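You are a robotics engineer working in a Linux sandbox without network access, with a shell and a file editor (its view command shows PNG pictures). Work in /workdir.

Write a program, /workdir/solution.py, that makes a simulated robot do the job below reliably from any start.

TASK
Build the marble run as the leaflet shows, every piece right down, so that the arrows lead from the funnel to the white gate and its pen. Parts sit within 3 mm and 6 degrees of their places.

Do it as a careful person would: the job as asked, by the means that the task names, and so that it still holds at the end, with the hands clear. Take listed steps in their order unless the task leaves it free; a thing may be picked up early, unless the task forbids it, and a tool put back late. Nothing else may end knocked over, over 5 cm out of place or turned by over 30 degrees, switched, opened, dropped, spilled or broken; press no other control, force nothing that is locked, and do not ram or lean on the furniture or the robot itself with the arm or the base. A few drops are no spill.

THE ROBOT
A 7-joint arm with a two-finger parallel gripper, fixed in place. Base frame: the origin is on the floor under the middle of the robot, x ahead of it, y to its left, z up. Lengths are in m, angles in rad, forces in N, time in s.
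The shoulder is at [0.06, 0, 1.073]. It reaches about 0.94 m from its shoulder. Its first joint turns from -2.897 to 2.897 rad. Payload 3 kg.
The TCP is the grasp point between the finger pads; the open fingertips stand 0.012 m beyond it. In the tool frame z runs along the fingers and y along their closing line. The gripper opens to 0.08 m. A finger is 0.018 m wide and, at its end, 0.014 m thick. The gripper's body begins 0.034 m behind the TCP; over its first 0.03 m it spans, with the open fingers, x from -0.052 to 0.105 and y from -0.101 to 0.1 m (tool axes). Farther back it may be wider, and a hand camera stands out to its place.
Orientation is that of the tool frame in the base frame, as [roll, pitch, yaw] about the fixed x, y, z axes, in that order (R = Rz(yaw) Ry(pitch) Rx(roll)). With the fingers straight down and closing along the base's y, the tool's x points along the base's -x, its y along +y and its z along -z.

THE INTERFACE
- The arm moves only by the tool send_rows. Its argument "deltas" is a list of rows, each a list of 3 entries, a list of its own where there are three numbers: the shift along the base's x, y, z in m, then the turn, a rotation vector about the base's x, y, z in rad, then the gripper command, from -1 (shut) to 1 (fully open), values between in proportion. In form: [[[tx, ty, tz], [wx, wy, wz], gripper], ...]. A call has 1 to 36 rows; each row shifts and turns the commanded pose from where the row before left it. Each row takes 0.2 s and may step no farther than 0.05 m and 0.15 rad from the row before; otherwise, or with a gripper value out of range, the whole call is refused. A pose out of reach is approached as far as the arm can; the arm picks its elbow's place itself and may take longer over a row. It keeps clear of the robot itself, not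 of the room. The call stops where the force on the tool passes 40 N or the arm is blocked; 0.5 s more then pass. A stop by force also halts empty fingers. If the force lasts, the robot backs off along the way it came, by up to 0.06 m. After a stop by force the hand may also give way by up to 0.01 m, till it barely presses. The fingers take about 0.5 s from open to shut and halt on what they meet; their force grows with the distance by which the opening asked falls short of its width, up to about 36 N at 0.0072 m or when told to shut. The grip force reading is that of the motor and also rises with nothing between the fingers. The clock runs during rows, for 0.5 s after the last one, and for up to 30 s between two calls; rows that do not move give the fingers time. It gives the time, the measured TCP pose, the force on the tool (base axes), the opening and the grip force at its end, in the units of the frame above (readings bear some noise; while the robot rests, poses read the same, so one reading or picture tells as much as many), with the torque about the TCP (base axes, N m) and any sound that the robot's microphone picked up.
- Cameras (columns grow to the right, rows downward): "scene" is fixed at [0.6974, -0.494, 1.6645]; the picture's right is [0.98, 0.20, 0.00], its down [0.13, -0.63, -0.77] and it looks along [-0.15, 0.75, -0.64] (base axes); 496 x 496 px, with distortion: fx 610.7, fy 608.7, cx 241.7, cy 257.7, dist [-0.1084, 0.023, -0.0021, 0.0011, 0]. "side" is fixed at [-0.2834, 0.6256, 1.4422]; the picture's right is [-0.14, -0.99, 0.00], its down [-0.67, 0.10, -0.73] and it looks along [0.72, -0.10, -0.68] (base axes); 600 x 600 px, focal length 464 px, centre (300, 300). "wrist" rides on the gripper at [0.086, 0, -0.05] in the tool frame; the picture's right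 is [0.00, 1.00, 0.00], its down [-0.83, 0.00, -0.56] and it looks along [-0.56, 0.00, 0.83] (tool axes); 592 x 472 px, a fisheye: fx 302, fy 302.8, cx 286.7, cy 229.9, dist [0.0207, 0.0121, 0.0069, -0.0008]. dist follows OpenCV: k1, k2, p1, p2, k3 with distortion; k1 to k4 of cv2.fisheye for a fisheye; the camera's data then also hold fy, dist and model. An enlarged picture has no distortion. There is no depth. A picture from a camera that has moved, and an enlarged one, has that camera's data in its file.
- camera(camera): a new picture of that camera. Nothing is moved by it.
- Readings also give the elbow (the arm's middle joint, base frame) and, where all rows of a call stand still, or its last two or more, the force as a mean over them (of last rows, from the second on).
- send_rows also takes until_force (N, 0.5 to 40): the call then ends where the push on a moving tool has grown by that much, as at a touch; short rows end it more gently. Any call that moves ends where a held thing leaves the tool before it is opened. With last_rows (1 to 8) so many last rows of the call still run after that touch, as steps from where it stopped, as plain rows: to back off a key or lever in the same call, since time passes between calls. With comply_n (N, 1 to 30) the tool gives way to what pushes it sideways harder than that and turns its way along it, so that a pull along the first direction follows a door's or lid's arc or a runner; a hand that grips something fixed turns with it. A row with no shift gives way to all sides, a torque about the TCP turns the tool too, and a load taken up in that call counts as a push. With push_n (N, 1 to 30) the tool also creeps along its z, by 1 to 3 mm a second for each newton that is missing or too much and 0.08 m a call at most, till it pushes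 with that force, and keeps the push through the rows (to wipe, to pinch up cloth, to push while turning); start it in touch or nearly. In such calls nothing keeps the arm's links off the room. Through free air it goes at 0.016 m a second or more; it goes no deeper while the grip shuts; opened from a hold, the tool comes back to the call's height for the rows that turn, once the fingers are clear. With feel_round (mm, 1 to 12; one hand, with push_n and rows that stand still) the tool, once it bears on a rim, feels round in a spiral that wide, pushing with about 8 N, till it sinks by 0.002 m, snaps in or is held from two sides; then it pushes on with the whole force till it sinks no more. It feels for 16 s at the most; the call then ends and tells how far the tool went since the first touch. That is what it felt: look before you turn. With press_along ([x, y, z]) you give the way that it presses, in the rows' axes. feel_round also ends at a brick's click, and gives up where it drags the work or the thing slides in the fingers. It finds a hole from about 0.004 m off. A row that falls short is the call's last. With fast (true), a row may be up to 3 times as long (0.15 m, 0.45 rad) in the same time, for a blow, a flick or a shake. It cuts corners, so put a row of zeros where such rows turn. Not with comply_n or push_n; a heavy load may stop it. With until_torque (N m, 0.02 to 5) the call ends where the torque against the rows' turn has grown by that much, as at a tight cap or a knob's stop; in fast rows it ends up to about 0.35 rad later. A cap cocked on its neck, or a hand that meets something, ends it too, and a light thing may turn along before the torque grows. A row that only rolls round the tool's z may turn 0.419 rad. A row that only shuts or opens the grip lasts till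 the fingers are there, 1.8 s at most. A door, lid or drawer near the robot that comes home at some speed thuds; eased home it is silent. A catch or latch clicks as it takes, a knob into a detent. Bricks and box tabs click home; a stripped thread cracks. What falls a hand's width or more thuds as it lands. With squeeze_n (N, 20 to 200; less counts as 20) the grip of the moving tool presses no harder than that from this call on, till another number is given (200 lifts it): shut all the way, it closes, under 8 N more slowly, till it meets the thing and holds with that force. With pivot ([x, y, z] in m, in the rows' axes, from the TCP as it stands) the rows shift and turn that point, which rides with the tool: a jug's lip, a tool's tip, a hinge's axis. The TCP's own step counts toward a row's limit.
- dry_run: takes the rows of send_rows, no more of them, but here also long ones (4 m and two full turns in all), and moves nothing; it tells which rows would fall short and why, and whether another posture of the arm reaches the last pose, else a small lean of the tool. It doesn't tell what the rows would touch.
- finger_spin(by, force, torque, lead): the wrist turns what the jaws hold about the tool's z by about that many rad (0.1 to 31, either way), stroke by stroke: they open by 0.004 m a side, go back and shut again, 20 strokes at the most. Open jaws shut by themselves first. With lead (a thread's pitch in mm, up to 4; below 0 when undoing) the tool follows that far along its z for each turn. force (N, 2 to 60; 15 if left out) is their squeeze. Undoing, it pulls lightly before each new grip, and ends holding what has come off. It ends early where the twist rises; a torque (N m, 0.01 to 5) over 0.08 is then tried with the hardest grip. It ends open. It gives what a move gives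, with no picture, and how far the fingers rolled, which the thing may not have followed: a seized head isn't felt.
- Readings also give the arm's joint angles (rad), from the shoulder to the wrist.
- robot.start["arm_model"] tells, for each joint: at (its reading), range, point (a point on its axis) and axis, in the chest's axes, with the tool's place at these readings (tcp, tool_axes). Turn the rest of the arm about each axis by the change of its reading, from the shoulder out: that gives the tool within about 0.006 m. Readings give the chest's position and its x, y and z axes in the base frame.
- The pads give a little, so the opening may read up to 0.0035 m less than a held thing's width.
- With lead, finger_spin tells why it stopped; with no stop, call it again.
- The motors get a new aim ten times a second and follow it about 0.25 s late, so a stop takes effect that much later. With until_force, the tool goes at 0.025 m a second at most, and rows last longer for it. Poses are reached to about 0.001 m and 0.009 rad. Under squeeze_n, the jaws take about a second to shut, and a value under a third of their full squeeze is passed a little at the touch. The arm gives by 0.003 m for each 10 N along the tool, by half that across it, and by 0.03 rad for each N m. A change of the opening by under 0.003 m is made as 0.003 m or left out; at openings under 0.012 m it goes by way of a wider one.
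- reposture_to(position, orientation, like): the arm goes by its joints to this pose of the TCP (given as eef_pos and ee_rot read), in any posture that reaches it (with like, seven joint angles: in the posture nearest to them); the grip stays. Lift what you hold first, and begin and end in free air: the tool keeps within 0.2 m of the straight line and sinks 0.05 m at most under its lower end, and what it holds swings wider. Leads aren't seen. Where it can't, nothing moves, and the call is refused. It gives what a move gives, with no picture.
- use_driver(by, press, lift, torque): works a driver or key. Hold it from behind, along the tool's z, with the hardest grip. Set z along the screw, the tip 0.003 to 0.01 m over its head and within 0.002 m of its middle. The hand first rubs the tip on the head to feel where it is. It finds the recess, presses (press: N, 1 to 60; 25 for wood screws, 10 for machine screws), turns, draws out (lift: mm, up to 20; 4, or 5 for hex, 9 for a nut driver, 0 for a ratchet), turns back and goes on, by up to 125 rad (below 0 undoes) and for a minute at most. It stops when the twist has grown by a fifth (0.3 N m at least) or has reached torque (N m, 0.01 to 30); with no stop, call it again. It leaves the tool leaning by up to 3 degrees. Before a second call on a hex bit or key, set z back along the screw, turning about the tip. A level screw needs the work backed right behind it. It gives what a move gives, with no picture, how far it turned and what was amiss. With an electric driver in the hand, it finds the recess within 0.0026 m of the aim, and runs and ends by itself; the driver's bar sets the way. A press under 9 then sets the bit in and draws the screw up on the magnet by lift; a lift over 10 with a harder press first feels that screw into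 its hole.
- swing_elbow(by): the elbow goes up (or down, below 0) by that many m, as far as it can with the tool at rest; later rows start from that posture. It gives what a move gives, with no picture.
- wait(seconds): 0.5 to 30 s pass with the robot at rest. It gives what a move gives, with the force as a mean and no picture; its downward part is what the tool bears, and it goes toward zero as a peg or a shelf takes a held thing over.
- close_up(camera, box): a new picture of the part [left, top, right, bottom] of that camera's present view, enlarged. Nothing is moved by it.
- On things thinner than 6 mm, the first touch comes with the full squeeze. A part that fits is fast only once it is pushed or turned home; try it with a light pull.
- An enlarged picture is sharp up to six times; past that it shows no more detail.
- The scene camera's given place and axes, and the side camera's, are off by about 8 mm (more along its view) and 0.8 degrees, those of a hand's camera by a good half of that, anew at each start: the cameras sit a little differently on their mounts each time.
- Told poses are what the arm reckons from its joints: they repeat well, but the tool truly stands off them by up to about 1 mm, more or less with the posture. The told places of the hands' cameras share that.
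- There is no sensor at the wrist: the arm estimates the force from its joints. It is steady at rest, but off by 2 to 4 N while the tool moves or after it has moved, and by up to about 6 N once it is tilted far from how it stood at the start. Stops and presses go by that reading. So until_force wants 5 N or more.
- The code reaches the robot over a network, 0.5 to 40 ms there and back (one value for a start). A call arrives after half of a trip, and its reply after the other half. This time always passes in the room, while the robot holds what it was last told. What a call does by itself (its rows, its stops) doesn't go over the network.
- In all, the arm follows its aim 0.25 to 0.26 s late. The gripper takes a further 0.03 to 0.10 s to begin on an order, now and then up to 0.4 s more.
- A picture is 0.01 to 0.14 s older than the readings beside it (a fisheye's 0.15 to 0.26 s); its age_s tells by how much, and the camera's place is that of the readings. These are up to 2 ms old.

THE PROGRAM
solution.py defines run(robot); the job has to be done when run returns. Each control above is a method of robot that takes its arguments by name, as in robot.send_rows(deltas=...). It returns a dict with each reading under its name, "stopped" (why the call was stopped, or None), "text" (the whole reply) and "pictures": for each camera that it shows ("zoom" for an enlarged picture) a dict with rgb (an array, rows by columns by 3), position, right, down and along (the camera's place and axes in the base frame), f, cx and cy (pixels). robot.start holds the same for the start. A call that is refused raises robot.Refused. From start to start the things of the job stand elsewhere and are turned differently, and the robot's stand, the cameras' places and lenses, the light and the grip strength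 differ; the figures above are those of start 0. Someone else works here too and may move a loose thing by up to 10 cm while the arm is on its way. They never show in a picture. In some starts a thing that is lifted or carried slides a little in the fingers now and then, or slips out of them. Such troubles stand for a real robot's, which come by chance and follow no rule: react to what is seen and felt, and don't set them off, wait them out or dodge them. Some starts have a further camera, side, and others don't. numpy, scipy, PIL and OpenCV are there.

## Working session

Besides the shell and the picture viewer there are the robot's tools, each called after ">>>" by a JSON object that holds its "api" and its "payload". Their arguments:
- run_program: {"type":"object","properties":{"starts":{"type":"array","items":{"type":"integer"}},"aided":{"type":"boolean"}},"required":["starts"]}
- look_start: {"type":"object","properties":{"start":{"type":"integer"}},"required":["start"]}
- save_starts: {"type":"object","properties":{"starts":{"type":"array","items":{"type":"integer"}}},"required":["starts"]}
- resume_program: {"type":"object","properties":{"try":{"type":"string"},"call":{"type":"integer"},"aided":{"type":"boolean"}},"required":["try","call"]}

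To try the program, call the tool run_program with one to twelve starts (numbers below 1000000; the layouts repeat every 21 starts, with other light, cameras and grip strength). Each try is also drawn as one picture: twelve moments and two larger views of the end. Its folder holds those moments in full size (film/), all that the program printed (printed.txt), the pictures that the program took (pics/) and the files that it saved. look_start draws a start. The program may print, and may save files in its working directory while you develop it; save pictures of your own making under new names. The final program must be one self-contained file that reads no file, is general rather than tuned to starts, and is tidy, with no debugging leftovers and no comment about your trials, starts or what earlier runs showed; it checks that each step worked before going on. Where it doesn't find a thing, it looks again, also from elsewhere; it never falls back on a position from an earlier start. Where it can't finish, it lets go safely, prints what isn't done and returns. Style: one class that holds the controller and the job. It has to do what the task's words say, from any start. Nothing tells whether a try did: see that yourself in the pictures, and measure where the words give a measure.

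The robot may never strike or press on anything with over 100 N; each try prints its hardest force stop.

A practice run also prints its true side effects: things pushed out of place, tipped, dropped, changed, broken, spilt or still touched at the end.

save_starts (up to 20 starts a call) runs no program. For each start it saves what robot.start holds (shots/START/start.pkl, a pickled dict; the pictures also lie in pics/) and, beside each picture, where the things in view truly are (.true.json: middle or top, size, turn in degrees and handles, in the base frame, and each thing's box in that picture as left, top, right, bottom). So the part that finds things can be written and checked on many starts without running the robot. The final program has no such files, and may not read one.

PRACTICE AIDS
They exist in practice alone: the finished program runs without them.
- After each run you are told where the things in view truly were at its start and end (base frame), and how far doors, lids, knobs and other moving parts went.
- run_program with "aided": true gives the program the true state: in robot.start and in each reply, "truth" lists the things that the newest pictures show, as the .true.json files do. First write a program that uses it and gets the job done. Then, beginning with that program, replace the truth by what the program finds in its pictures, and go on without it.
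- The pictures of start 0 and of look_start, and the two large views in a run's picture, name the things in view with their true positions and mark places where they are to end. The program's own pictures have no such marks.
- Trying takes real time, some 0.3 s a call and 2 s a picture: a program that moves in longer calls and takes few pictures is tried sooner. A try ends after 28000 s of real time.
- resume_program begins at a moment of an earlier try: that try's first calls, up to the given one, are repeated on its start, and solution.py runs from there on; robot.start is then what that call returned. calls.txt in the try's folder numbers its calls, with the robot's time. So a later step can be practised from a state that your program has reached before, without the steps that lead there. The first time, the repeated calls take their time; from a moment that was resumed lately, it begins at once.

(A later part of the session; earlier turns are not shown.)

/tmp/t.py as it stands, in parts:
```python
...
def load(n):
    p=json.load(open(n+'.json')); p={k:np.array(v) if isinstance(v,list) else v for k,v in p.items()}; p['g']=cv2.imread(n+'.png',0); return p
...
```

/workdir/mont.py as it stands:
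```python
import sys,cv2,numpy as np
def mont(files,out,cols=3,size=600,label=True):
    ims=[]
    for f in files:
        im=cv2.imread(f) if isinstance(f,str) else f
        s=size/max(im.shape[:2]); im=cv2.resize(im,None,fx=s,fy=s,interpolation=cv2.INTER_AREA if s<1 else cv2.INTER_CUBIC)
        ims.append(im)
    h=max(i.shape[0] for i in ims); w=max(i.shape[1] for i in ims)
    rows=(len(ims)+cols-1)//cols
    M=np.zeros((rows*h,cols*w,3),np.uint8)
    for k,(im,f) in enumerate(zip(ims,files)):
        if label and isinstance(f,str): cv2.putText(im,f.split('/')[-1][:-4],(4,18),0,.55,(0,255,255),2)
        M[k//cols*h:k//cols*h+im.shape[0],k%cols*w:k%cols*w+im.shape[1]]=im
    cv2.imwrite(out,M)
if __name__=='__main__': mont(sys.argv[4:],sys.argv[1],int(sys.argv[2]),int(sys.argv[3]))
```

View /tmp/a.png

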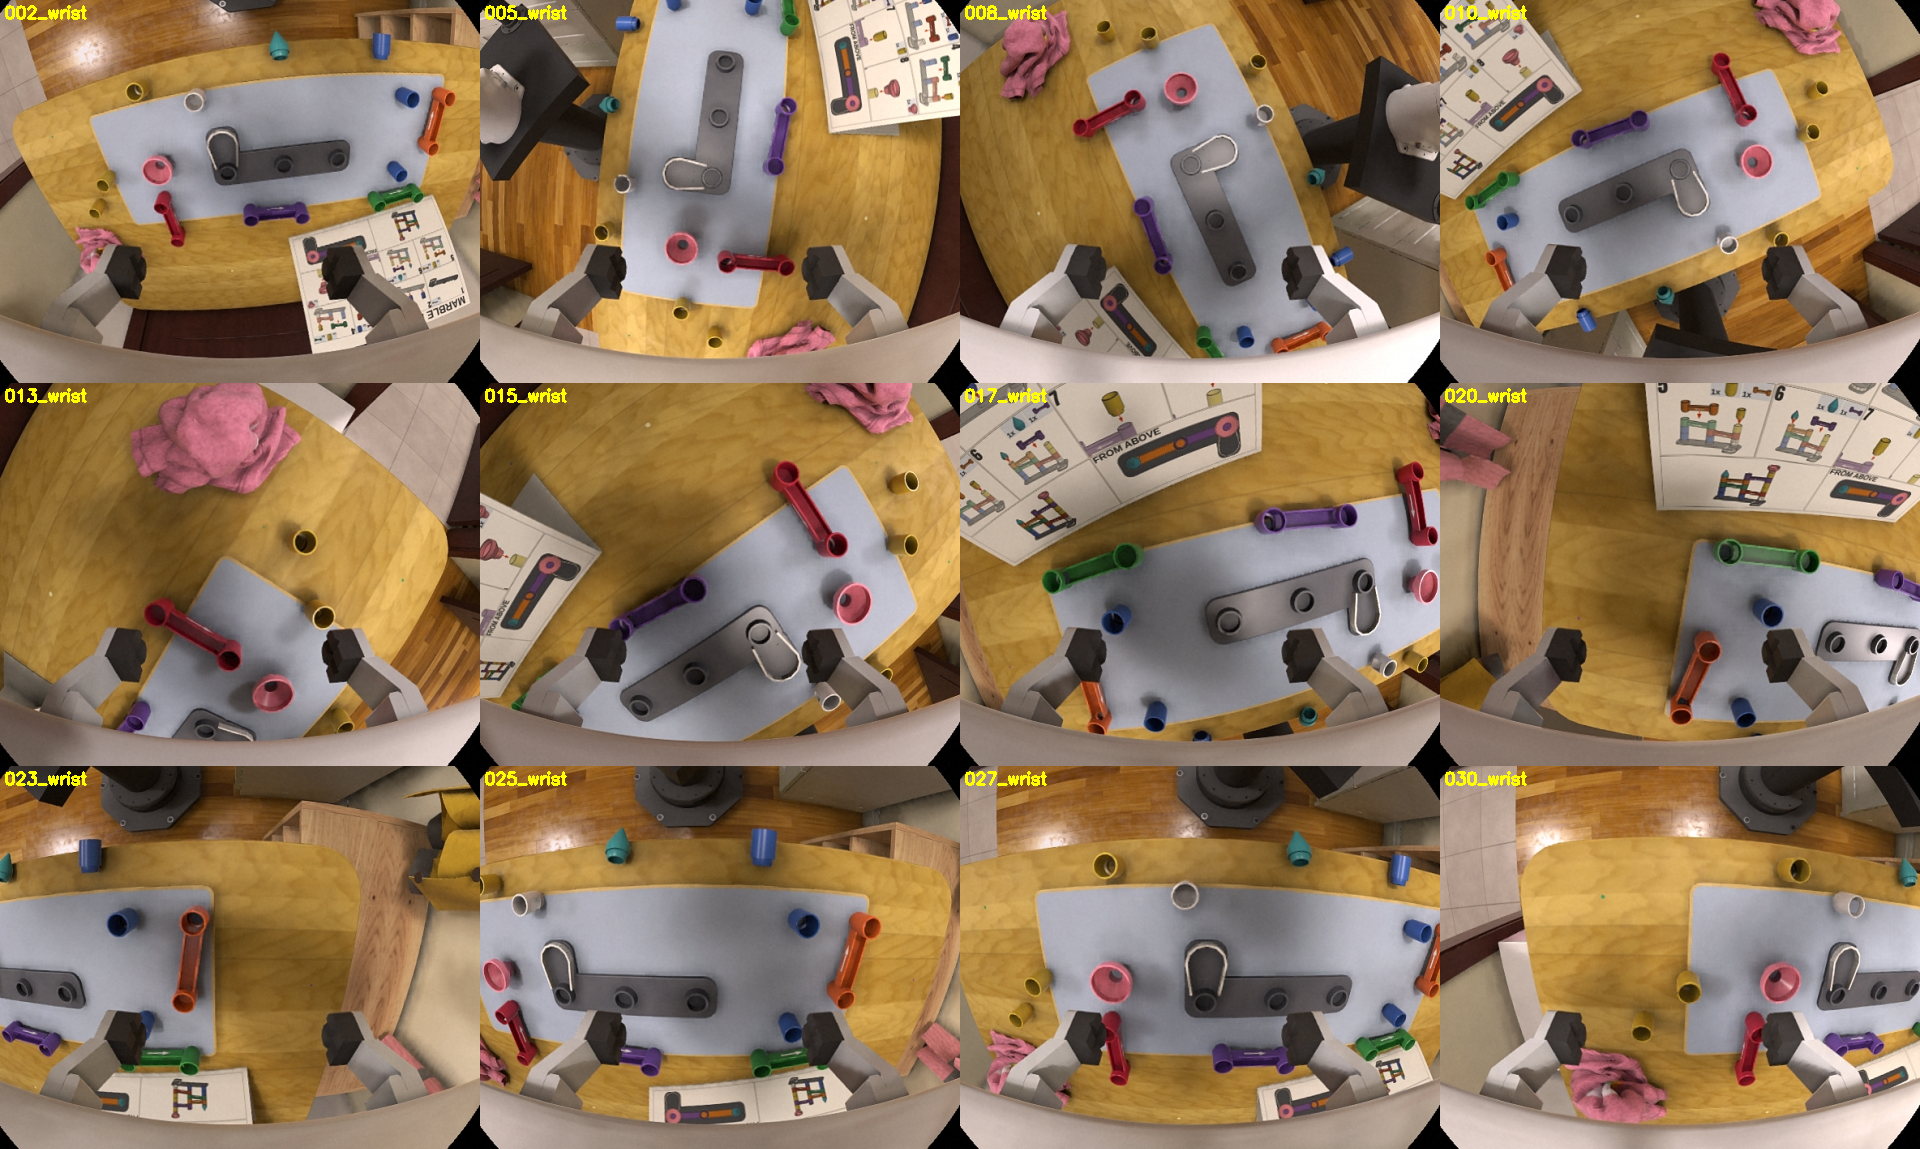

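>>> {"api": "run_program", "payload": {"starts": [0,3,5,9,10,11,13,15,17,20], "aided": true}}

```text
start 0: the program ran to its end; ended at 40 s after 24 calls; force stops 0; side effects: none; picture: runs/008_start0/film.png
truly, at the start (base frame, m): marble run base middle [0.437, 0.512, 0.755], turned -96.0 degrees; blue marble tube middle [0.106, 0.622, 0.755], turned 132.0 degrees; blue marble tube middle [0.281, 0.649, 0.767], turned -115.0 degrees; white marble gate middle [0.564, 0.329, 0.767], turned 92.0 degrees; blue marble tube middle [0.137, 0.772, 0.762], turned -143.0 degrees; red marble chute middle [0.775, 0.474, 0.765], turned 107.0 degrees; green marble chute middle [0.361, 0.795, 0.767], turned -44.0 degrees; yellow marble tube middle [0.616, 0.16, 0.762], turned -63.0 degrees; orange marble chute middle [0.316, 0.749, 0.767], turned -44.0 degrees; yellow marble tube middle [0.606, 0.25, 0.767], turned 69.0 degrees; purple marble chute middle [0.794, 0.312, 0.765], turned -37.0 degrees; teal marble spire middle [0.221, 0.592, 0.769], turned -33.0 degrees; yellow marble tube middle [0.638, 0.399, 0.767], turned -37.0 degrees; pink marble funnel middle [0.662, 0.31, 0.766], turned -44.0 degrees; blue work board middle [0.474, 0.536, 0.743], turned -44.0 degrees
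truly, at the end (base frame, m): marble run base middle [0.437, 0.512, 0.755], turned -96.0 degrees; blue marble tube middle [0.106, 0.622, 0.755], turned 132.0 degrees; blue marble tube middle [0.281, 0.649, 0.767], turned -115.0 degrees; white marble gate middle [0.564, 0.329, 0.767], turned 92.0 degrees; blue marble tube middle [0.137, 0.772, 0.762], turned -143.0 degrees; red marble chute middle [0.775, 0.474, 0.765], turned 107.0 degrees; green marble chute middle [0.361, 0.795, 0.767], turned -44.0 degrees; yellow marble tube middle [0.616, 0.16, 0.762], turned -63.0 degrees; orange marble chute middle [0.316, 0.749, 0.767], turned -44.0 degrees; yellow marble tube middle [0.606, 0.25, 0.767], turned 69.0 degrees; purple marble chute middle [0.794, 0.312, 0.765], turned -37.0 degrees; teal marble spire middle [0.221, 0.592, 0.769], turned -33.0 degrees; yellow marble tube middle [0.638, 0.399, 0.767], turned -37.0 degrees; pink marble funnel middle [0.662, 0.31, 0.766], turned -44.0 degrees; pink t-shirt middle [0.986, 0.362, 0.772], its own corners (two of the hem, then the upper outer ends) [[1.046, 0.31, 0.742], [0.988, 0.354, 0.742], [1.019, 0.467, 0.741], [0.971, 0.269, 0.741]], the middle of its top edge [0.941, 0.436, 0.745], 20% lying open

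start 3: the program ran to its end; ended at 40 s after 24 calls; force stops 0; side effects: none; picture: runs/008_start3/film.png
truly, at the start (base frame, m): marble run base middle [0.492, 0.433, 0.749], turned -43.0 degrees; blue marble tube middle [0.311, 0.819, 0.756], turned -86.0 degrees; blue marble tube middle [0.316, 0.586, 0.762], turned -71.0 degrees; white marble gate middle [0.502, 0.257, 0.762], turned -13.0 degrees; blue marble tube middle [0.319, 0.43, 0.762], turned 69.0 degrees; red marble chute middle [0.809, 0.388, 0.759], turned -21.0 degrees; green marble chute middle [0.354, 0.691, 0.762], turned -40.0 degrees; yellow marble tube middle [0.725, 0.067, 0.756], turned -118.0 degrees; orange marble chute middle [0.215, 0.655, 0.759], turned 170.0 degrees; yellow marble tube middle [0.685, 0.111, 0.762], turned -110.0 degrees; purple marble chute middle [0.713, 0.295, 0.762], turned -43.0 degrees; teal marble spire middle [0.37, 0.334, 0.758], turned -61.0 degrees; yellow marble tube middle [0.671, 0.418, 0.762], turned 90.0 degrees; pink marble funnel middle [0.683, 0.222, 0.761], turned -43.0 degrees; blue work board middle [0.497, 0.438, 0.736], turned -43.0 degrees
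truly, at the end (base frame, m): marble run base middle [0.492, 0.433, 0.749], turned -43.0 degrees; blue marble tube middle [0.311, 0.819, 0.756], turned -86.0 degrees; blue marble tube middle [0.316, 0.586, 0.762], turned -71.0 degrees; white marble gate middle [0.502, 0.257, 0.762], turned -13.0 degrees; blue marble tube middle [0.319, 0.43, 0.762], turned 69.0 degrees; red marble chute middle [0.809, 0.388, 0.759], turned -21.0 degrees; green marble chute middle [0.354, 0.691, 0.762], turned -40.0 degrees; yellow marble tube middle [0.725, 0.067, 0.756], turned -118.0 degrees; orange marble chute middle [0.215, 0.655, 0.759], turned 170.0 degrees; yellow marble tube middle [0.685, 0.111, 0.762], turned -110.0 degrees; purple marble chute middle [0.713, 0.295, 0.762], turned -43.0 degrees; teal marble spire middle [0.37, 0.334, 0.758], turned -61.0 degrees; yellow marble tube middle [0.671, 0.418, 0.762], turned 90.0 degrees; pink marble funnel middle [0.683, 0.222, 0.761], turned -43.0 degrees; pink t-shirt middle [1.019, 0.272, 0.765], its own corners (two of the hem, then the upper outer ends) [[1.08, 0.221, 0.735], [1.022, 0.264, 0.735], [1.051, 0.377, 0.734], [1.007, 0.178, 0.734]], the middle of its top edge [0.973, 0.345, 0.738], 20% lying open

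start 5: the program ran to its end; ended at 38 s after 24 calls; force stops 0; side effects: none; picture: runs/008_start5/film.png
truly, at the start (base frame, m): marble run base middle [0.482, 0.397, 0.75], turned -45.0 degrees; blue marble tube middle [0.171, 0.644, 0.757], turned -70.0 degrees; blue marble tube middle [0.245, 0.575, 0.763], turned -91.0 degrees; white marble gate middle [0.495, 0.116, 0.75], turned 140.0 degrees; blue marble tube middle [0.318, 0.413, 0.763], turned -137.0 degrees; red marble chute middle [0.766, 0.386, 0.761], turned 17.0 degrees; green marble chute middle [0.429, 0.644, 0.763], turned -49.0 degrees; yellow marble tube middle [0.761, 0.022, 0.757], turned 91.0 degrees; orange marble chute middle [0.287, 0.507, 0.763], turned -136.0 degrees; yellow marble tube middle [0.429, 0.187, 0.75], turned -40.0 degrees; purple marble chute middle [0.756, 0.193, 0.761], turned 139.0 degrees; teal marble spire middle [0.162, 0.53, 0.765], turned 19.0 degrees; yellow marble tube middle [0.661, 0.412, 0.763], turned 5.0 degrees; pink marble funnel middle [0.671, 0.175, 0.762], turned -45.0 degrees; blue work board middle [0.487, 0.402, 0.737], turned -45.0 degrees
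truly, at the end (base frame, m): marble run base middle [0.482, 0.397, 0.75], turned -45.0 degrees; blue marble tube middle [0.171, 0.644, 0.757], turned -70.0 degrees; blue marble tube middle [0.245, 0.575, 0.763], turned -91.0 degrees; white marble gate middle [0.495, 0.116, 0.75], turned 140.0 degrees; blue marble tube middle [0.318, 0.413, 0.763], turned -137.0 degrees; red marble chute middle [0.766, 0.386, 0.761], turned 17.0 degrees; green marble chute middle [0.429, 0.644, 0.763], turned -49.0 degrees; yellow marble tube middle [0.761, 0.022, 0.757], turned 91.0 degrees; orange marble chute middle [0.287, 0.507, 0.763], turned -136.0 degrees; yellow marble tube middle [0.429, 0.187, 0.75], turned -40.0 degrees; purple marble chute middle [0.756, 0.193, 0.761], turned 139.0 degrees; teal marble spire middle [0.162, 0.53, 0.765], turned 19.0 degrees; yellow marble tube middle [0.661, 0.412, 0.763], turned 5.0 degrees; pink marble funnel middle [0.671, 0.175, 0.762], turned -45.0 degrees; pink t-shirt middle [1.003, 0.219, 0.766], its own corners (two of the hem, then the upper outer ends) [[1.063, 0.166, 0.735], [1.006, 0.211, 0.735], [1.038, 0.323, 0.735], [0.988, 0.126, 0.735]], the middle of its top edge [0.96, 0.294, 0.739], 20% lying open

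start 9: the program ran to its end; ended at 38 s after 24 calls; force stops 0; side effects: none; picture: runs/008_start9/film.png
truly, at the start (base frame, m): marble run base middle [0.466, 0.333, 0.758], turned -52.0 degrees; blue marble tube middle [0.344, 0.3, 0.771], turned 78.0 degrees; blue marble tube middle [0.265, 0.627, 0.771], turned -175.0 degrees; white marble gate middle [0.482, 0.144, 0.771], turned 4.0 degrees; blue marble tube middle [0.198, 0.476, 0.771], turned -21.0 degrees; red marble chute middle [0.693, 0.295, 0.771], turned -49.0 degrees; green marble chute middle [0.4, 0.606, 0.771], turned -52.0 degrees; yellow marble tube middle [0.513, 0.051, 0.771], turned 36.0 degrees; orange marble chute middle [0.309, 0.549, 0.771], turned 29.0 degrees; yellow marble tube middle [0.578, -0.094, 0.758], turned 85.0 degrees; purple marble chute middle [0.782, 0.155, 0.769], turned -133.0 degrees; teal marble spire middle [0.295, 0.755, 0.755], turned -2.0 degrees; yellow marble tube middle [0.695, -0.019, 0.758], turned 33.0 degrees; pink marble funnel middle [0.623, 0.097, 0.77], turned -52.0 degrees; blue work board middle [0.471, 0.337, 0.745], turned -52.0 degrees
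truly, at the end (base frame, m): marble run base middle [0.466, 0.333, 0.758], turned -52.0 degrees; blue marble tube middle [0.344, 0.3, 0.771], turned 78.0 degrees; blue marble tube middle [0.265, 0.627, 0.771], turned -175.0 degrees; white marble gate middle [0.482, 0.144, 0.771], turned 4.0 degrees; blue marble tube middle [0.198, 0.476, 0.771], turned -21.0 degrees; red marble chute middle [0.693, 0.295, 0.771], turned -49.0 degrees; green marble chute middle [0.4, 0.606, 0.771], turned -52.0 degrees; yellow marble tube middle [0.513, 0.051, 0.771], turned 36.0 degrees; orange marble chute middle [0.309, 0.549, 0.771], turned 29.0 degrees; yellow marble tube middle [0.578, -0.094, 0.758], turned 85.0 degrees; purple marble chute middle [0.782, 0.155, 0.769], turned -133.0 degrees; teal marble spire middle [0.295, 0.755, 0.755], turned -2.0 degrees; yellow marble tube middle [0.695, -0.019, 0.758], turned 33.0 degrees; pink marble funnel middle [0.623, 0.097, 0.77], turned -52.0 degrees; pink t-shirt middle [0.964, 0.096, 0.774], its own corners (two of the hem, then the upper outer ends) [[1.017, 0.037, 0.743], [0.965, 0.088, 0.743], [1.01, 0.196, 0.743], [0.938, 0.006, 0.743]], the middle of its top edge [0.929, 0.176, 0.747], 20% lying open

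start 10: the program ran to its end; ended at 40 s after 24 calls; force stops 0; side effects: none; picture: runs/008_start10/film.png
truly, at the start (base frame, m): marble run base middle [0.652, 0.039, 0.756], turned 3.0 degrees; blue marble tube middle [0.469, 0.309, 0.762], turned 35.0 degrees; blue marble tube middle [0.629, 0.269, 0.768], turned -6.0 degrees; white marble gate middle [0.57, -0.199, 0.768], turned 35.0 degrees; blue marble tube middle [0.478, 0.244, 0.762], turned 157.0 degrees; red marble chute middle [0.862, -0.272, 0.765], turned -8.0 degrees; green marble chute middle [0.755, 0.209, 0.768], turned -85.0 degrees; yellow marble tube middle [0.533, -0.343, 0.762], turned -144.0 degrees; orange marble chute middle [0.69, 0.203, 0.768], turned -85.0 degrees; yellow marble tube middle [0.53, -0.268, 0.762], turned 136.0 degrees; purple marble chute middle [0.738, -0.314, 0.768], turned -85.0 degrees; teal marble spire middle [0.487, 0.164, 0.764], turned 67.0 degrees; yellow marble tube middle [0.807, -0.366, 0.768], turned -174.0 degrees; pink marble funnel middle [0.67, -0.35, 0.767], turned -85.0 degrees; blue work board middle [0.673, -0.06, 0.744], turned -85.0 degrees
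truly, at the end (base frame, m): marble run base middle [0.652, 0.039, 0.756], turned 3.0 degrees; blue marble tube middle [0.469, 0.309, 0.762], turned 35.0 degrees; blue marble tube middle [0.629, 0.269, 0.768], turned -6.0 degrees; white marble gate middle [0.57, -0.199, 0.768], turned 35.0 degrees; blue marble tube middle [0.478, 0.244, 0.762], turned 157.0 degrees; red marble chute middle [0.862, -0.272, 0.765], turned -8.0 degrees; green marble chute middle [0.755, 0.209, 0.768], turned -85.0 degrees; yellow marble tube middle [0.533, -0.343, 0.762], turned -144.0 degrees; orange marble chute middle [0.69, 0.203, 0.768], turned -85.0 degrees; yellow marble tube middle [0.53, -0.268, 0.762], turned 136.0 degrees; purple marble chute middle [0.738, -0.314, 0.768], turned -85.0 degrees; teal marble spire middle [0.487, 0.164, 0.764], turned 67.0 degrees; yellow marble tube middle [0.807, -0.366, 0.768], turned -174.0 degrees; pink marble funnel middle [0.67, -0.35, 0.767], turned -85.0 degrees; pink t-shirt middle [0.954, -0.53, 0.773], its own corners (two of the hem, then the upper outer ends) [[0.966, -0.609, 0.743], [0.95, -0.538, 0.743], [1.047, -0.472, 0.742], [0.882, -0.592, 0.742]], the middle of its top edge [0.968, -0.445, 0.746], 20% lying open

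start 11: the program ran to its end; ended at 39 s after 24 calls; force stops 0; side effects: none; picture: runs/008_start11/film.png
truly, at the start (base frame, m): marble run base middle [0.691, -0.047, 0.751], turned -84.0 degrees; blue marble tube middle [0.565, 0.132, 0.763], turned 127.0 degrees; blue marble tube middle [0.648, 0.15, 0.763], turned -84.0 degrees; white marble gate middle [0.522, -0.238, 0.751], turned 99.0 degrees; blue marble tube middle [0.571, 0.056, 0.763], turned -96.0 degrees; red marble chute middle [0.904, -0.322, 0.761], turned -51.0 degrees; green marble chute middle [0.783, 0.222, 0.763], turned -84.0 degrees; yellow marble tube middle [0.566, -0.152, 0.763], turned -67.0 degrees; orange marble chute middle [0.666, 0.273, 0.763], turned 101.0 degrees; yellow marble tube middle [0.597, -0.456, 0.757], turned -30.0 degrees; purple marble chute middle [0.855, -0.152, 0.761], turned 149.0 degrees; teal marble spire middle [0.565, 0.341, 0.759], turned -119.0 degrees; yellow marble tube middle [0.764, -0.319, 0.763], turned -72.0 degrees; pink marble funnel middle [0.668, -0.304, 0.762], turned 118.0 degrees; blue work board middle [0.698, -0.047, 0.739], turned -84.0 degrees
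truly, at the end (base frame, m): marble run base middle [0.691, -0.047, 0.751], turned -84.0 degrees; blue marble tube middle [0.565, 0.132, 0.763], turned 127.0 degrees; blue marble tube middle [0.648, 0.15, 0.763], turned -84.0 degrees; white marble gate middle [0.522, -0.238, 0.751], turned 99.0 degrees; blue marble tube middle [0.571, 0.056, 0.763], turned -96.0 degrees; red marble chute middle [0.904, -0.322, 0.761], turned -51.0 degrees; green marble chute middle [0.783, 0.222, 0.763], turned -84.0 degrees; yellow marble tube middle [0.566, -0.152, 0.763], turned -67.0 degrees; orange marble chute middle [0.666, 0.273, 0.763], turned 101.0 degrees; yellow marble tube middle [0.597, -0.456, 0.757], turned -30.0 degrees; purple marble chute middle [0.855, -0.152, 0.761], turned 149.0 degrees; teal marble spire middle [0.565, 0.341, 0.759], turned -119.0 degrees; yellow marble tube middle [0.764, -0.319, 0.763], turned -72.0 degrees; pink marble funnel middle [0.668, -0.304, 0.762], turned 118.0 degrees; pink t-shirt middle [0.985, -0.514, 0.768], its own corners (two of the hem, then the upper outer ends) [[0.998, -0.592, 0.738], [0.982, -0.521, 0.738], [1.078, -0.454, 0.738], [0.915, -0.576, 0.738]], the middle of its top edge [0.999, -0.428, 0.741], 20% lying open

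start 13: the program ran to its end; ended at 39 s after 24 calls; force stops 0; side effects: none; picture: runs/008_start13/film.png
truly, at the start (base frame, m): marble run base middle [0.435, 0.368, 0.764], turned -45.0 degrees; blue marble tube middle [0.108, 0.509, 0.777], turned 128.0 degrees; blue marble tube middle [0.242, 0.495, 0.777], turned 53.0 degrees; white marble gate middle [0.392, 0.144, 0.765], turned 136.0 degrees; blue marble tube middle [0.235, 0.389, 0.777], turned -26.0 degrees; red marble chute middle [0.628, 0.373, 0.777], turned -29.0 degrees; green marble chute middle [0.341, 0.632, 0.777], turned -45.0 degrees; yellow marble tube middle [0.47, 0.077, 0.765], turned -53.0 degrees; orange marble chute middle [0.293, 0.584, 0.777], turned -45.0 degrees; yellow marble tube middle [0.626, -0.018, 0.771], turned 84.0 degrees; purple marble chute middle [0.732, 0.259, 0.774], turned -156.0 degrees; teal marble spire middle [0.137, 0.668, 0.761], turned -130.0 degrees; yellow marble tube middle [0.601, 0.221, 0.777], turned -108.0 degrees; pink marble funnel middle [0.616, 0.15, 0.776], turned -45.0 degrees
truly, at the end (base frame, m): marble run base middle [0.435, 0.368, 0.764], turned -45.0 degrees; blue marble tube middle [0.108, 0.509, 0.777], turned 128.0 degrees; blue marble tube middle [0.242, 0.495, 0.777], turned 53.0 degrees; white marble gate middle [0.392, 0.144, 0.765], turned 136.0 degrees; blue marble tube middle [0.235, 0.389, 0.777], turned -26.0 degrees; red marble chute middle [0.628, 0.373, 0.777], turned -29.0 degrees; green marble chute middle [0.341, 0.632, 0.777], turned -45.0 degrees; yellow marble tube middle [0.47, 0.077, 0.765], turned -53.0 degrees; orange marble chute middle [0.293, 0.584, 0.777], turned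 -45.0 degrees; yellow marble tube middle [0.626, -0.018, 0.771], turned 84.0 degrees; purple marble chute middle [0.732, 0.259, 0.774], turned -156.0 degrees; teal marble spire middle [0.137, 0.668, 0.761], turned -130.0 degrees; yellow marble tube middle [0.601, 0.221, 0.777], turned -108.0 degrees; pink marble funnel middle [0.616, 0.15, 0.776], turned -45.0 degrees; pink t-shirt middle [0.97, 0.165, 0.781], its own corners (two of the hem, then the upper outer ends) [[1.028, 0.111, 0.75], [0.972, 0.157, 0.75], [1.008, 0.269, 0.75], [0.952, 0.073, 0.75]], the middle of its top edge [0.929, 0.241, 0.754], 20% lying open

start 15: the program ran to its end; ended at 39 s after 24 calls; force stops 0; side effects: none; picture: runs/008_start15/film.png
truly, at the start (base frame, m): marble run base middle [0.374, 0.354, 0.763], turned -41.0 degrees; blue marble tube middle [0.04, 0.49, 0.776], turned -73.0 degrees; blue marble tube middle [0.182, 0.538, 0.776], turned 83.0 degrees; white marble gate middle [0.509, 0.119, 0.776], turned 55.0 degrees; blue marble tube middle [0.155, 0.389, 0.776], turned -16.0 degrees; red marble chute middle [0.69, 0.022, 0.763], turned -135.0 degrees; green marble chute middle [0.293, 0.609, 0.776], turned -45.0 degrees; yellow marble tube middle [0.378, 0.18, 0.776], turned 46.0 degrees; orange marble chute middle [0.244, 0.561, 0.776], turned -45.0 degrees; yellow marble tube middle [0.492, 0.054, 0.776], turned -41.0 degrees; purple marble chute middle [0.519, 0.229, 0.776], turned -140.0 degrees; teal marble spire middle [0.195, 0.344, 0.778], turned 92.0 degrees; yellow marble tube middle [0.703, 0.311, 0.763], turned 139.0 degrees; pink marble funnel middle [0.589, 0.144, 0.775], turned -59.0 degrees; blue work board middle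 [0.4, 0.342, 0.749], turned -45.0 degrees
truly, at the end (base frame, m): marble run base middle [0.374, 0.354, 0.763], turned -41.0 degrees; blue marble tube middle [0.04, 0.49, 0.776], turned -73.0 degrees; blue marble tube middle [0.182, 0.538, 0.776], turned 83.0 degrees; white marble gate middle [0.509, 0.119, 0.776], turned 55.0 degrees; blue marble tube middle [0.155, 0.389, 0.776], turned -16.0 degrees; red marble chute middle [0.69, 0.022, 0.763], turned -135.0 degrees; green marble chute middle [0.293, 0.609, 0.776], turned -45.0 degrees; yellow marble tube middle [0.378, 0.18, 0.776], turned 46.0 degrees; orange marble chute middle [0.244, 0.561, 0.776], turned -45.0 degrees; yellow marble tube middle [0.492, 0.054, 0.776], turned -41.0 degrees; purple marble chute middle [0.519, 0.229, 0.776], turned -140.0 degrees; teal marble spire middle [0.195, 0.344, 0.778], turned 92.0 degrees; yellow marble tube middle [0.703, 0.311, 0.763], turned 139.0 degrees; pink marble funnel middle [0.589, 0.144, 0.775], turned -59.0 degrees; pink t-shirt middle [0.953, 0.157, 0.778], its own corners (two of the hem, then the upper outer ends) [[1.013, 0.106, 0.748], [0.956, 0.15, 0.748], [0.987, 0.262, 0.747], [0.939, 0.064, 0.747]], the middle of its top edge [0.909, 0.232, 0.751], 20% lying open

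start 17: the program ran to its end; ended at 38 s after 24 calls; force stops 0; side effects: none; picture: runs/008_start17/film.png
truly, at the start (base frame, m): marble run base middle [0.518, -0.079, 0.757], turned -90.0 degrees; blue marble tube middle [0.403, 0.084, 0.769], turned -134.0 degrees; blue marble tube middle [0.518, 0.145, 0.769], turned -3.0 degrees; white marble gate middle [0.38, -0.228, 0.769], turned -50.0 degrees; blue marble tube middle [0.337, -0.109, 0.757], turned 3.0 degrees; red marble chute middle [0.63, -0.233, 0.769], turned 99.0 degrees; green marble chute middle [0.633, 0.191, 0.769], turned -90.0 degrees; yellow marble tube middle [0.533, -0.516, 0.763], turned 87.0 degrees; orange marble chute middle [0.568, 0.167, 0.769], turned -90.0 degrees; yellow marble tube middle [0.429, -0.507, 0.757], turned -174.0 degrees; purple marble chute middle [0.648, -0.39, 0.767], turned 45.0 degrees; teal marble spire middle [0.489, 0.291, 0.771], turned -160.0 degrees; yellow marble tube middle [0.497, -0.289, 0.769], turned -90.0 degrees; pink marble funnel middle [0.496, -0.379, 0.768], turned -90.0 degrees; blue work board middle [0.525, -0.079, 0.744], turned -90.0 degrees
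truly, at the end (base frame, m): marble run base middle [0.518, -0.079, 0.757], turned -90.0 degrees; blue marble tube middle [0.403, 0.084, 0.769], turned -134.0 degrees; blue marble tube middle [0.518, 0.145, 0.769], turned -3.0 degrees; white marble gate middle [0.38, -0.228, 0.769], turned -50.0 degrees; blue marble tube middle [0.337, -0.109, 0.757], turned 3.0 degrees; red marble chute middle [0.63, -0.233, 0.769], turned 99.0 degrees; green marble chute middle [0.633, 0.191, 0.769], turned -90.0 degrees; yellow marble tube middle [0.533, -0.516, 0.763], turned 87.0 degrees; orange marble chute middle [0.568, 0.167, 0.769], turned -90.0 degrees; yellow marble tube middle [0.429, -0.507, 0.757], turned -174.0 degrees; purple marble chute middle [0.648, -0.39, 0.767], turned 45.0 degrees; teal marble spire middle [0.489, 0.291, 0.771], turned -160.0 degrees; yellow marble tube middle [0.497, -0.289, 0.769], turned -90.0 degrees; pink marble funnel middle [0.496, -0.379, 0.768], turned -90.0 degrees

start 20: the program ran to its end; ended at 40 s after 24 calls; force stops 0; side effects: none; picture: runs/008_start20/film.png
truly, at the start (base frame, m): marble run base middle [0.329, -0.465, 0.756], turned -133.0 degrees; blue marble tube middle [0.257, -0.27, 0.755], turned 52.0 degrees; blue marble tube middle [0.442, -0.647, 0.755], turned -46.0 degrees; white marble gate middle [0.185, -0.456, 0.768], turned 18.0 degrees; blue marble tube middle [0.4, -0.241, 0.768], turned 172.0 degrees; red marble chute middle [0.287, -0.779, 0.766], turned -5.0 degrees; green marble chute middle [0.591, -0.356, 0.768], turned -133.0 degrees; yellow marble tube middle [0.127, -0.568, 0.768], turned 115.0 degrees; orange marble chute middle [0.598, -0.222, 0.766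], turned 5.0 degrees; yellow marble tube middle [0.022, -0.591, 0.768], turned 46.0 degrees; purple marble chute middle [0.188, -0.688, 0.768], turned -133.0 degrees; teal marble spire middle [0.239, -0.404, 0.77], turned -6.0 degrees; yellow marble tube middle [0.305, -0.633, 0.768], turned 48.0 degrees; pink marble funnel middle [0.115, -0.659, 0.767], turned -133.0 degrees; blue work board middle [0.334, -0.47, 0.743], turned -133.0 degrees
truly, at the end (base frame, m): marble run base middle [0.329, -0.465, 0.756], turned -133.0 degrees; blue marble tube middle [0.257, -0.27, 0.755], turned 52.0 degrees; blue marble tube middle [0.442, -0.647, 0.755], turned -46.0 degrees; white marble gate middle [0.185, -0.456, 0.768], turned 18.0 degrees; blue marble tube middle [0.4, -0.241, 0.768], turned 172.0 degrees; red marble chute middle [0.287, -0.779, 0.766], turned -5.0 degrees; green marble chute middle [0.591, -0.356, 0.768], turned -133.0 degrees; yellow marble tube middle [0.127, -0.568, 0.768], turned 115.0 degrees; orange marble chute middle [0.598, -0.222, 0.766], turned 5.0 degrees; yellow marble tube middle [0.022, -0.591, 0.768], turned 46.0 degrees; purple marble chute middle [0.188, -0.688, 0.768], turned -133.0 degrees; teal marble spire middle [0.239, -0.404, 0.77], turned -6.0 degrees; yellow marble tube middle [0.305, -0.633, 0.768], turned 48.0 degrees; pink marble funnel middle [0.115, -0.659, 0.767], turned -133.0 degrees; pink t-shirt middle [0.167, -0.992, 0.772], its own corners (two of the hem, then the upper outer ends) [[0.116, -1.053, 0.742], [0.159, -0.995, 0.741], [0.272, -1.024, 0.741], [0.073, -0.98, 0.741]], the middle of its top edge [0.241, -0.947, 0.745], 20% lying open
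```

```bash
cd /workdir && cat runs/007_start4/pics/005_wrist.json; echo; python - <<'E'
import pickle
L=pickle.load(open('runs/006_start17/log.pkl','rb'))
print([(l[0],l[1]) for l in L])
for l in L[:2]: print({k:(v if k!='rgb' else v.shape) for k,v in l[2].items()})
print({k:v for k,v in L[0][3].items() if k not in('pictures','truth','text')})
E
python mont.py /tmp/a.png 5 380 $(for d in runs/007_* runs/008_*; do ls $d/pics/*wrist.png | sed -n 2p; done)
```

```text
{"position": [0.5221, 0.2951, 1.2004], "right": [0.6667, 0.7454, 0.0005], "down": [0.7445, -0.666, 0.0456], "along": [0.0343, -0.03, -0.9989], "f": 302.0, "cx": 286.7, "cy": 229.9, "fy": 302.8, "dist": [0.0207, 0.0121, 0.0069, -0.0008], "model": "fisheye", "age_s": 0.201}
[('blue marble', 'wrist'), ('blue marble', 'wrist'), ('blue marble', 'wrist'), ('blue marble', 'wrist'), ('blue marble', 'wrist'), ('blue marble', 'wrist'), ('blue marble', 'wrist'), ('blue marble', 'wrist'), ('gate', 'wrist'), ('gate', 'wrist'), ('gate', 'wrist'), ('gate', 'wrist'), ('red', 'wrist'), ('red', 'wrist'), ('red', 'wrist'), ('red', 'wrist'), ('blue marble', 'wrist')]
{'position': array([0.4317, 0.1445, 0.9297]), 'right': array([-6.0e-04,  1.0e+00,  1.7e-03]), 'down': array([ 8.277e-01, -5.000e-04,  5.612e-01]), 'along': array([ 0.5612,  0.0018, -0.8277]), 'f': 501.7, 'cx': 296.4, 'cy': 97.1, 'age_s': 0.22, 'rgb': (592, 592, 3), 'box': [150, 181, 423, 454]}
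{'position': array([ 0.4602, -0.0788,  0.8553]), 'right': array([-8.0e-04,  1.0e+00,  1.6e-03]), 'down': array([ 8.265e-01, -1.000e-04,  5.630e-01]), 'along': array([ 0.563 ,  0.0018, -0.8265]), 'f': 501.7, 'cx': 296.4, 'cy': 97.1, 'age_s': 0.21, 'rgb': (592, 592, 3), 'box': [150, 181, 423, 454]}
{'stopped': None, 'clock': 5.8, 'eef_pos': [0.5175, 0.1444, 0.8799], 'ee_rot': [3.141, -0.002, 3.142], 'contact_force': [0.2, -0.1, -0.1], 'torque': [0.11, 0.0, 0.08], 'gripper_width': 0.0315, 'gripper_force': 31.1, 'joint angles': [-0.005, 0.143, 0.304, 2.468, -0.082, 0.539, 0.365], 'elbow': [0.1829, 0.024, 1.3739], "joints allow a turn about the tool's z of": [1.745, -4.712], 'chest position': [0.0003, -0.0, 1.0731], 'chest axes': [[1.0, 0.0, -0.0001], [0.0, 1.0, 0.0], [0.0001, 0.0, 1.0]]}
```

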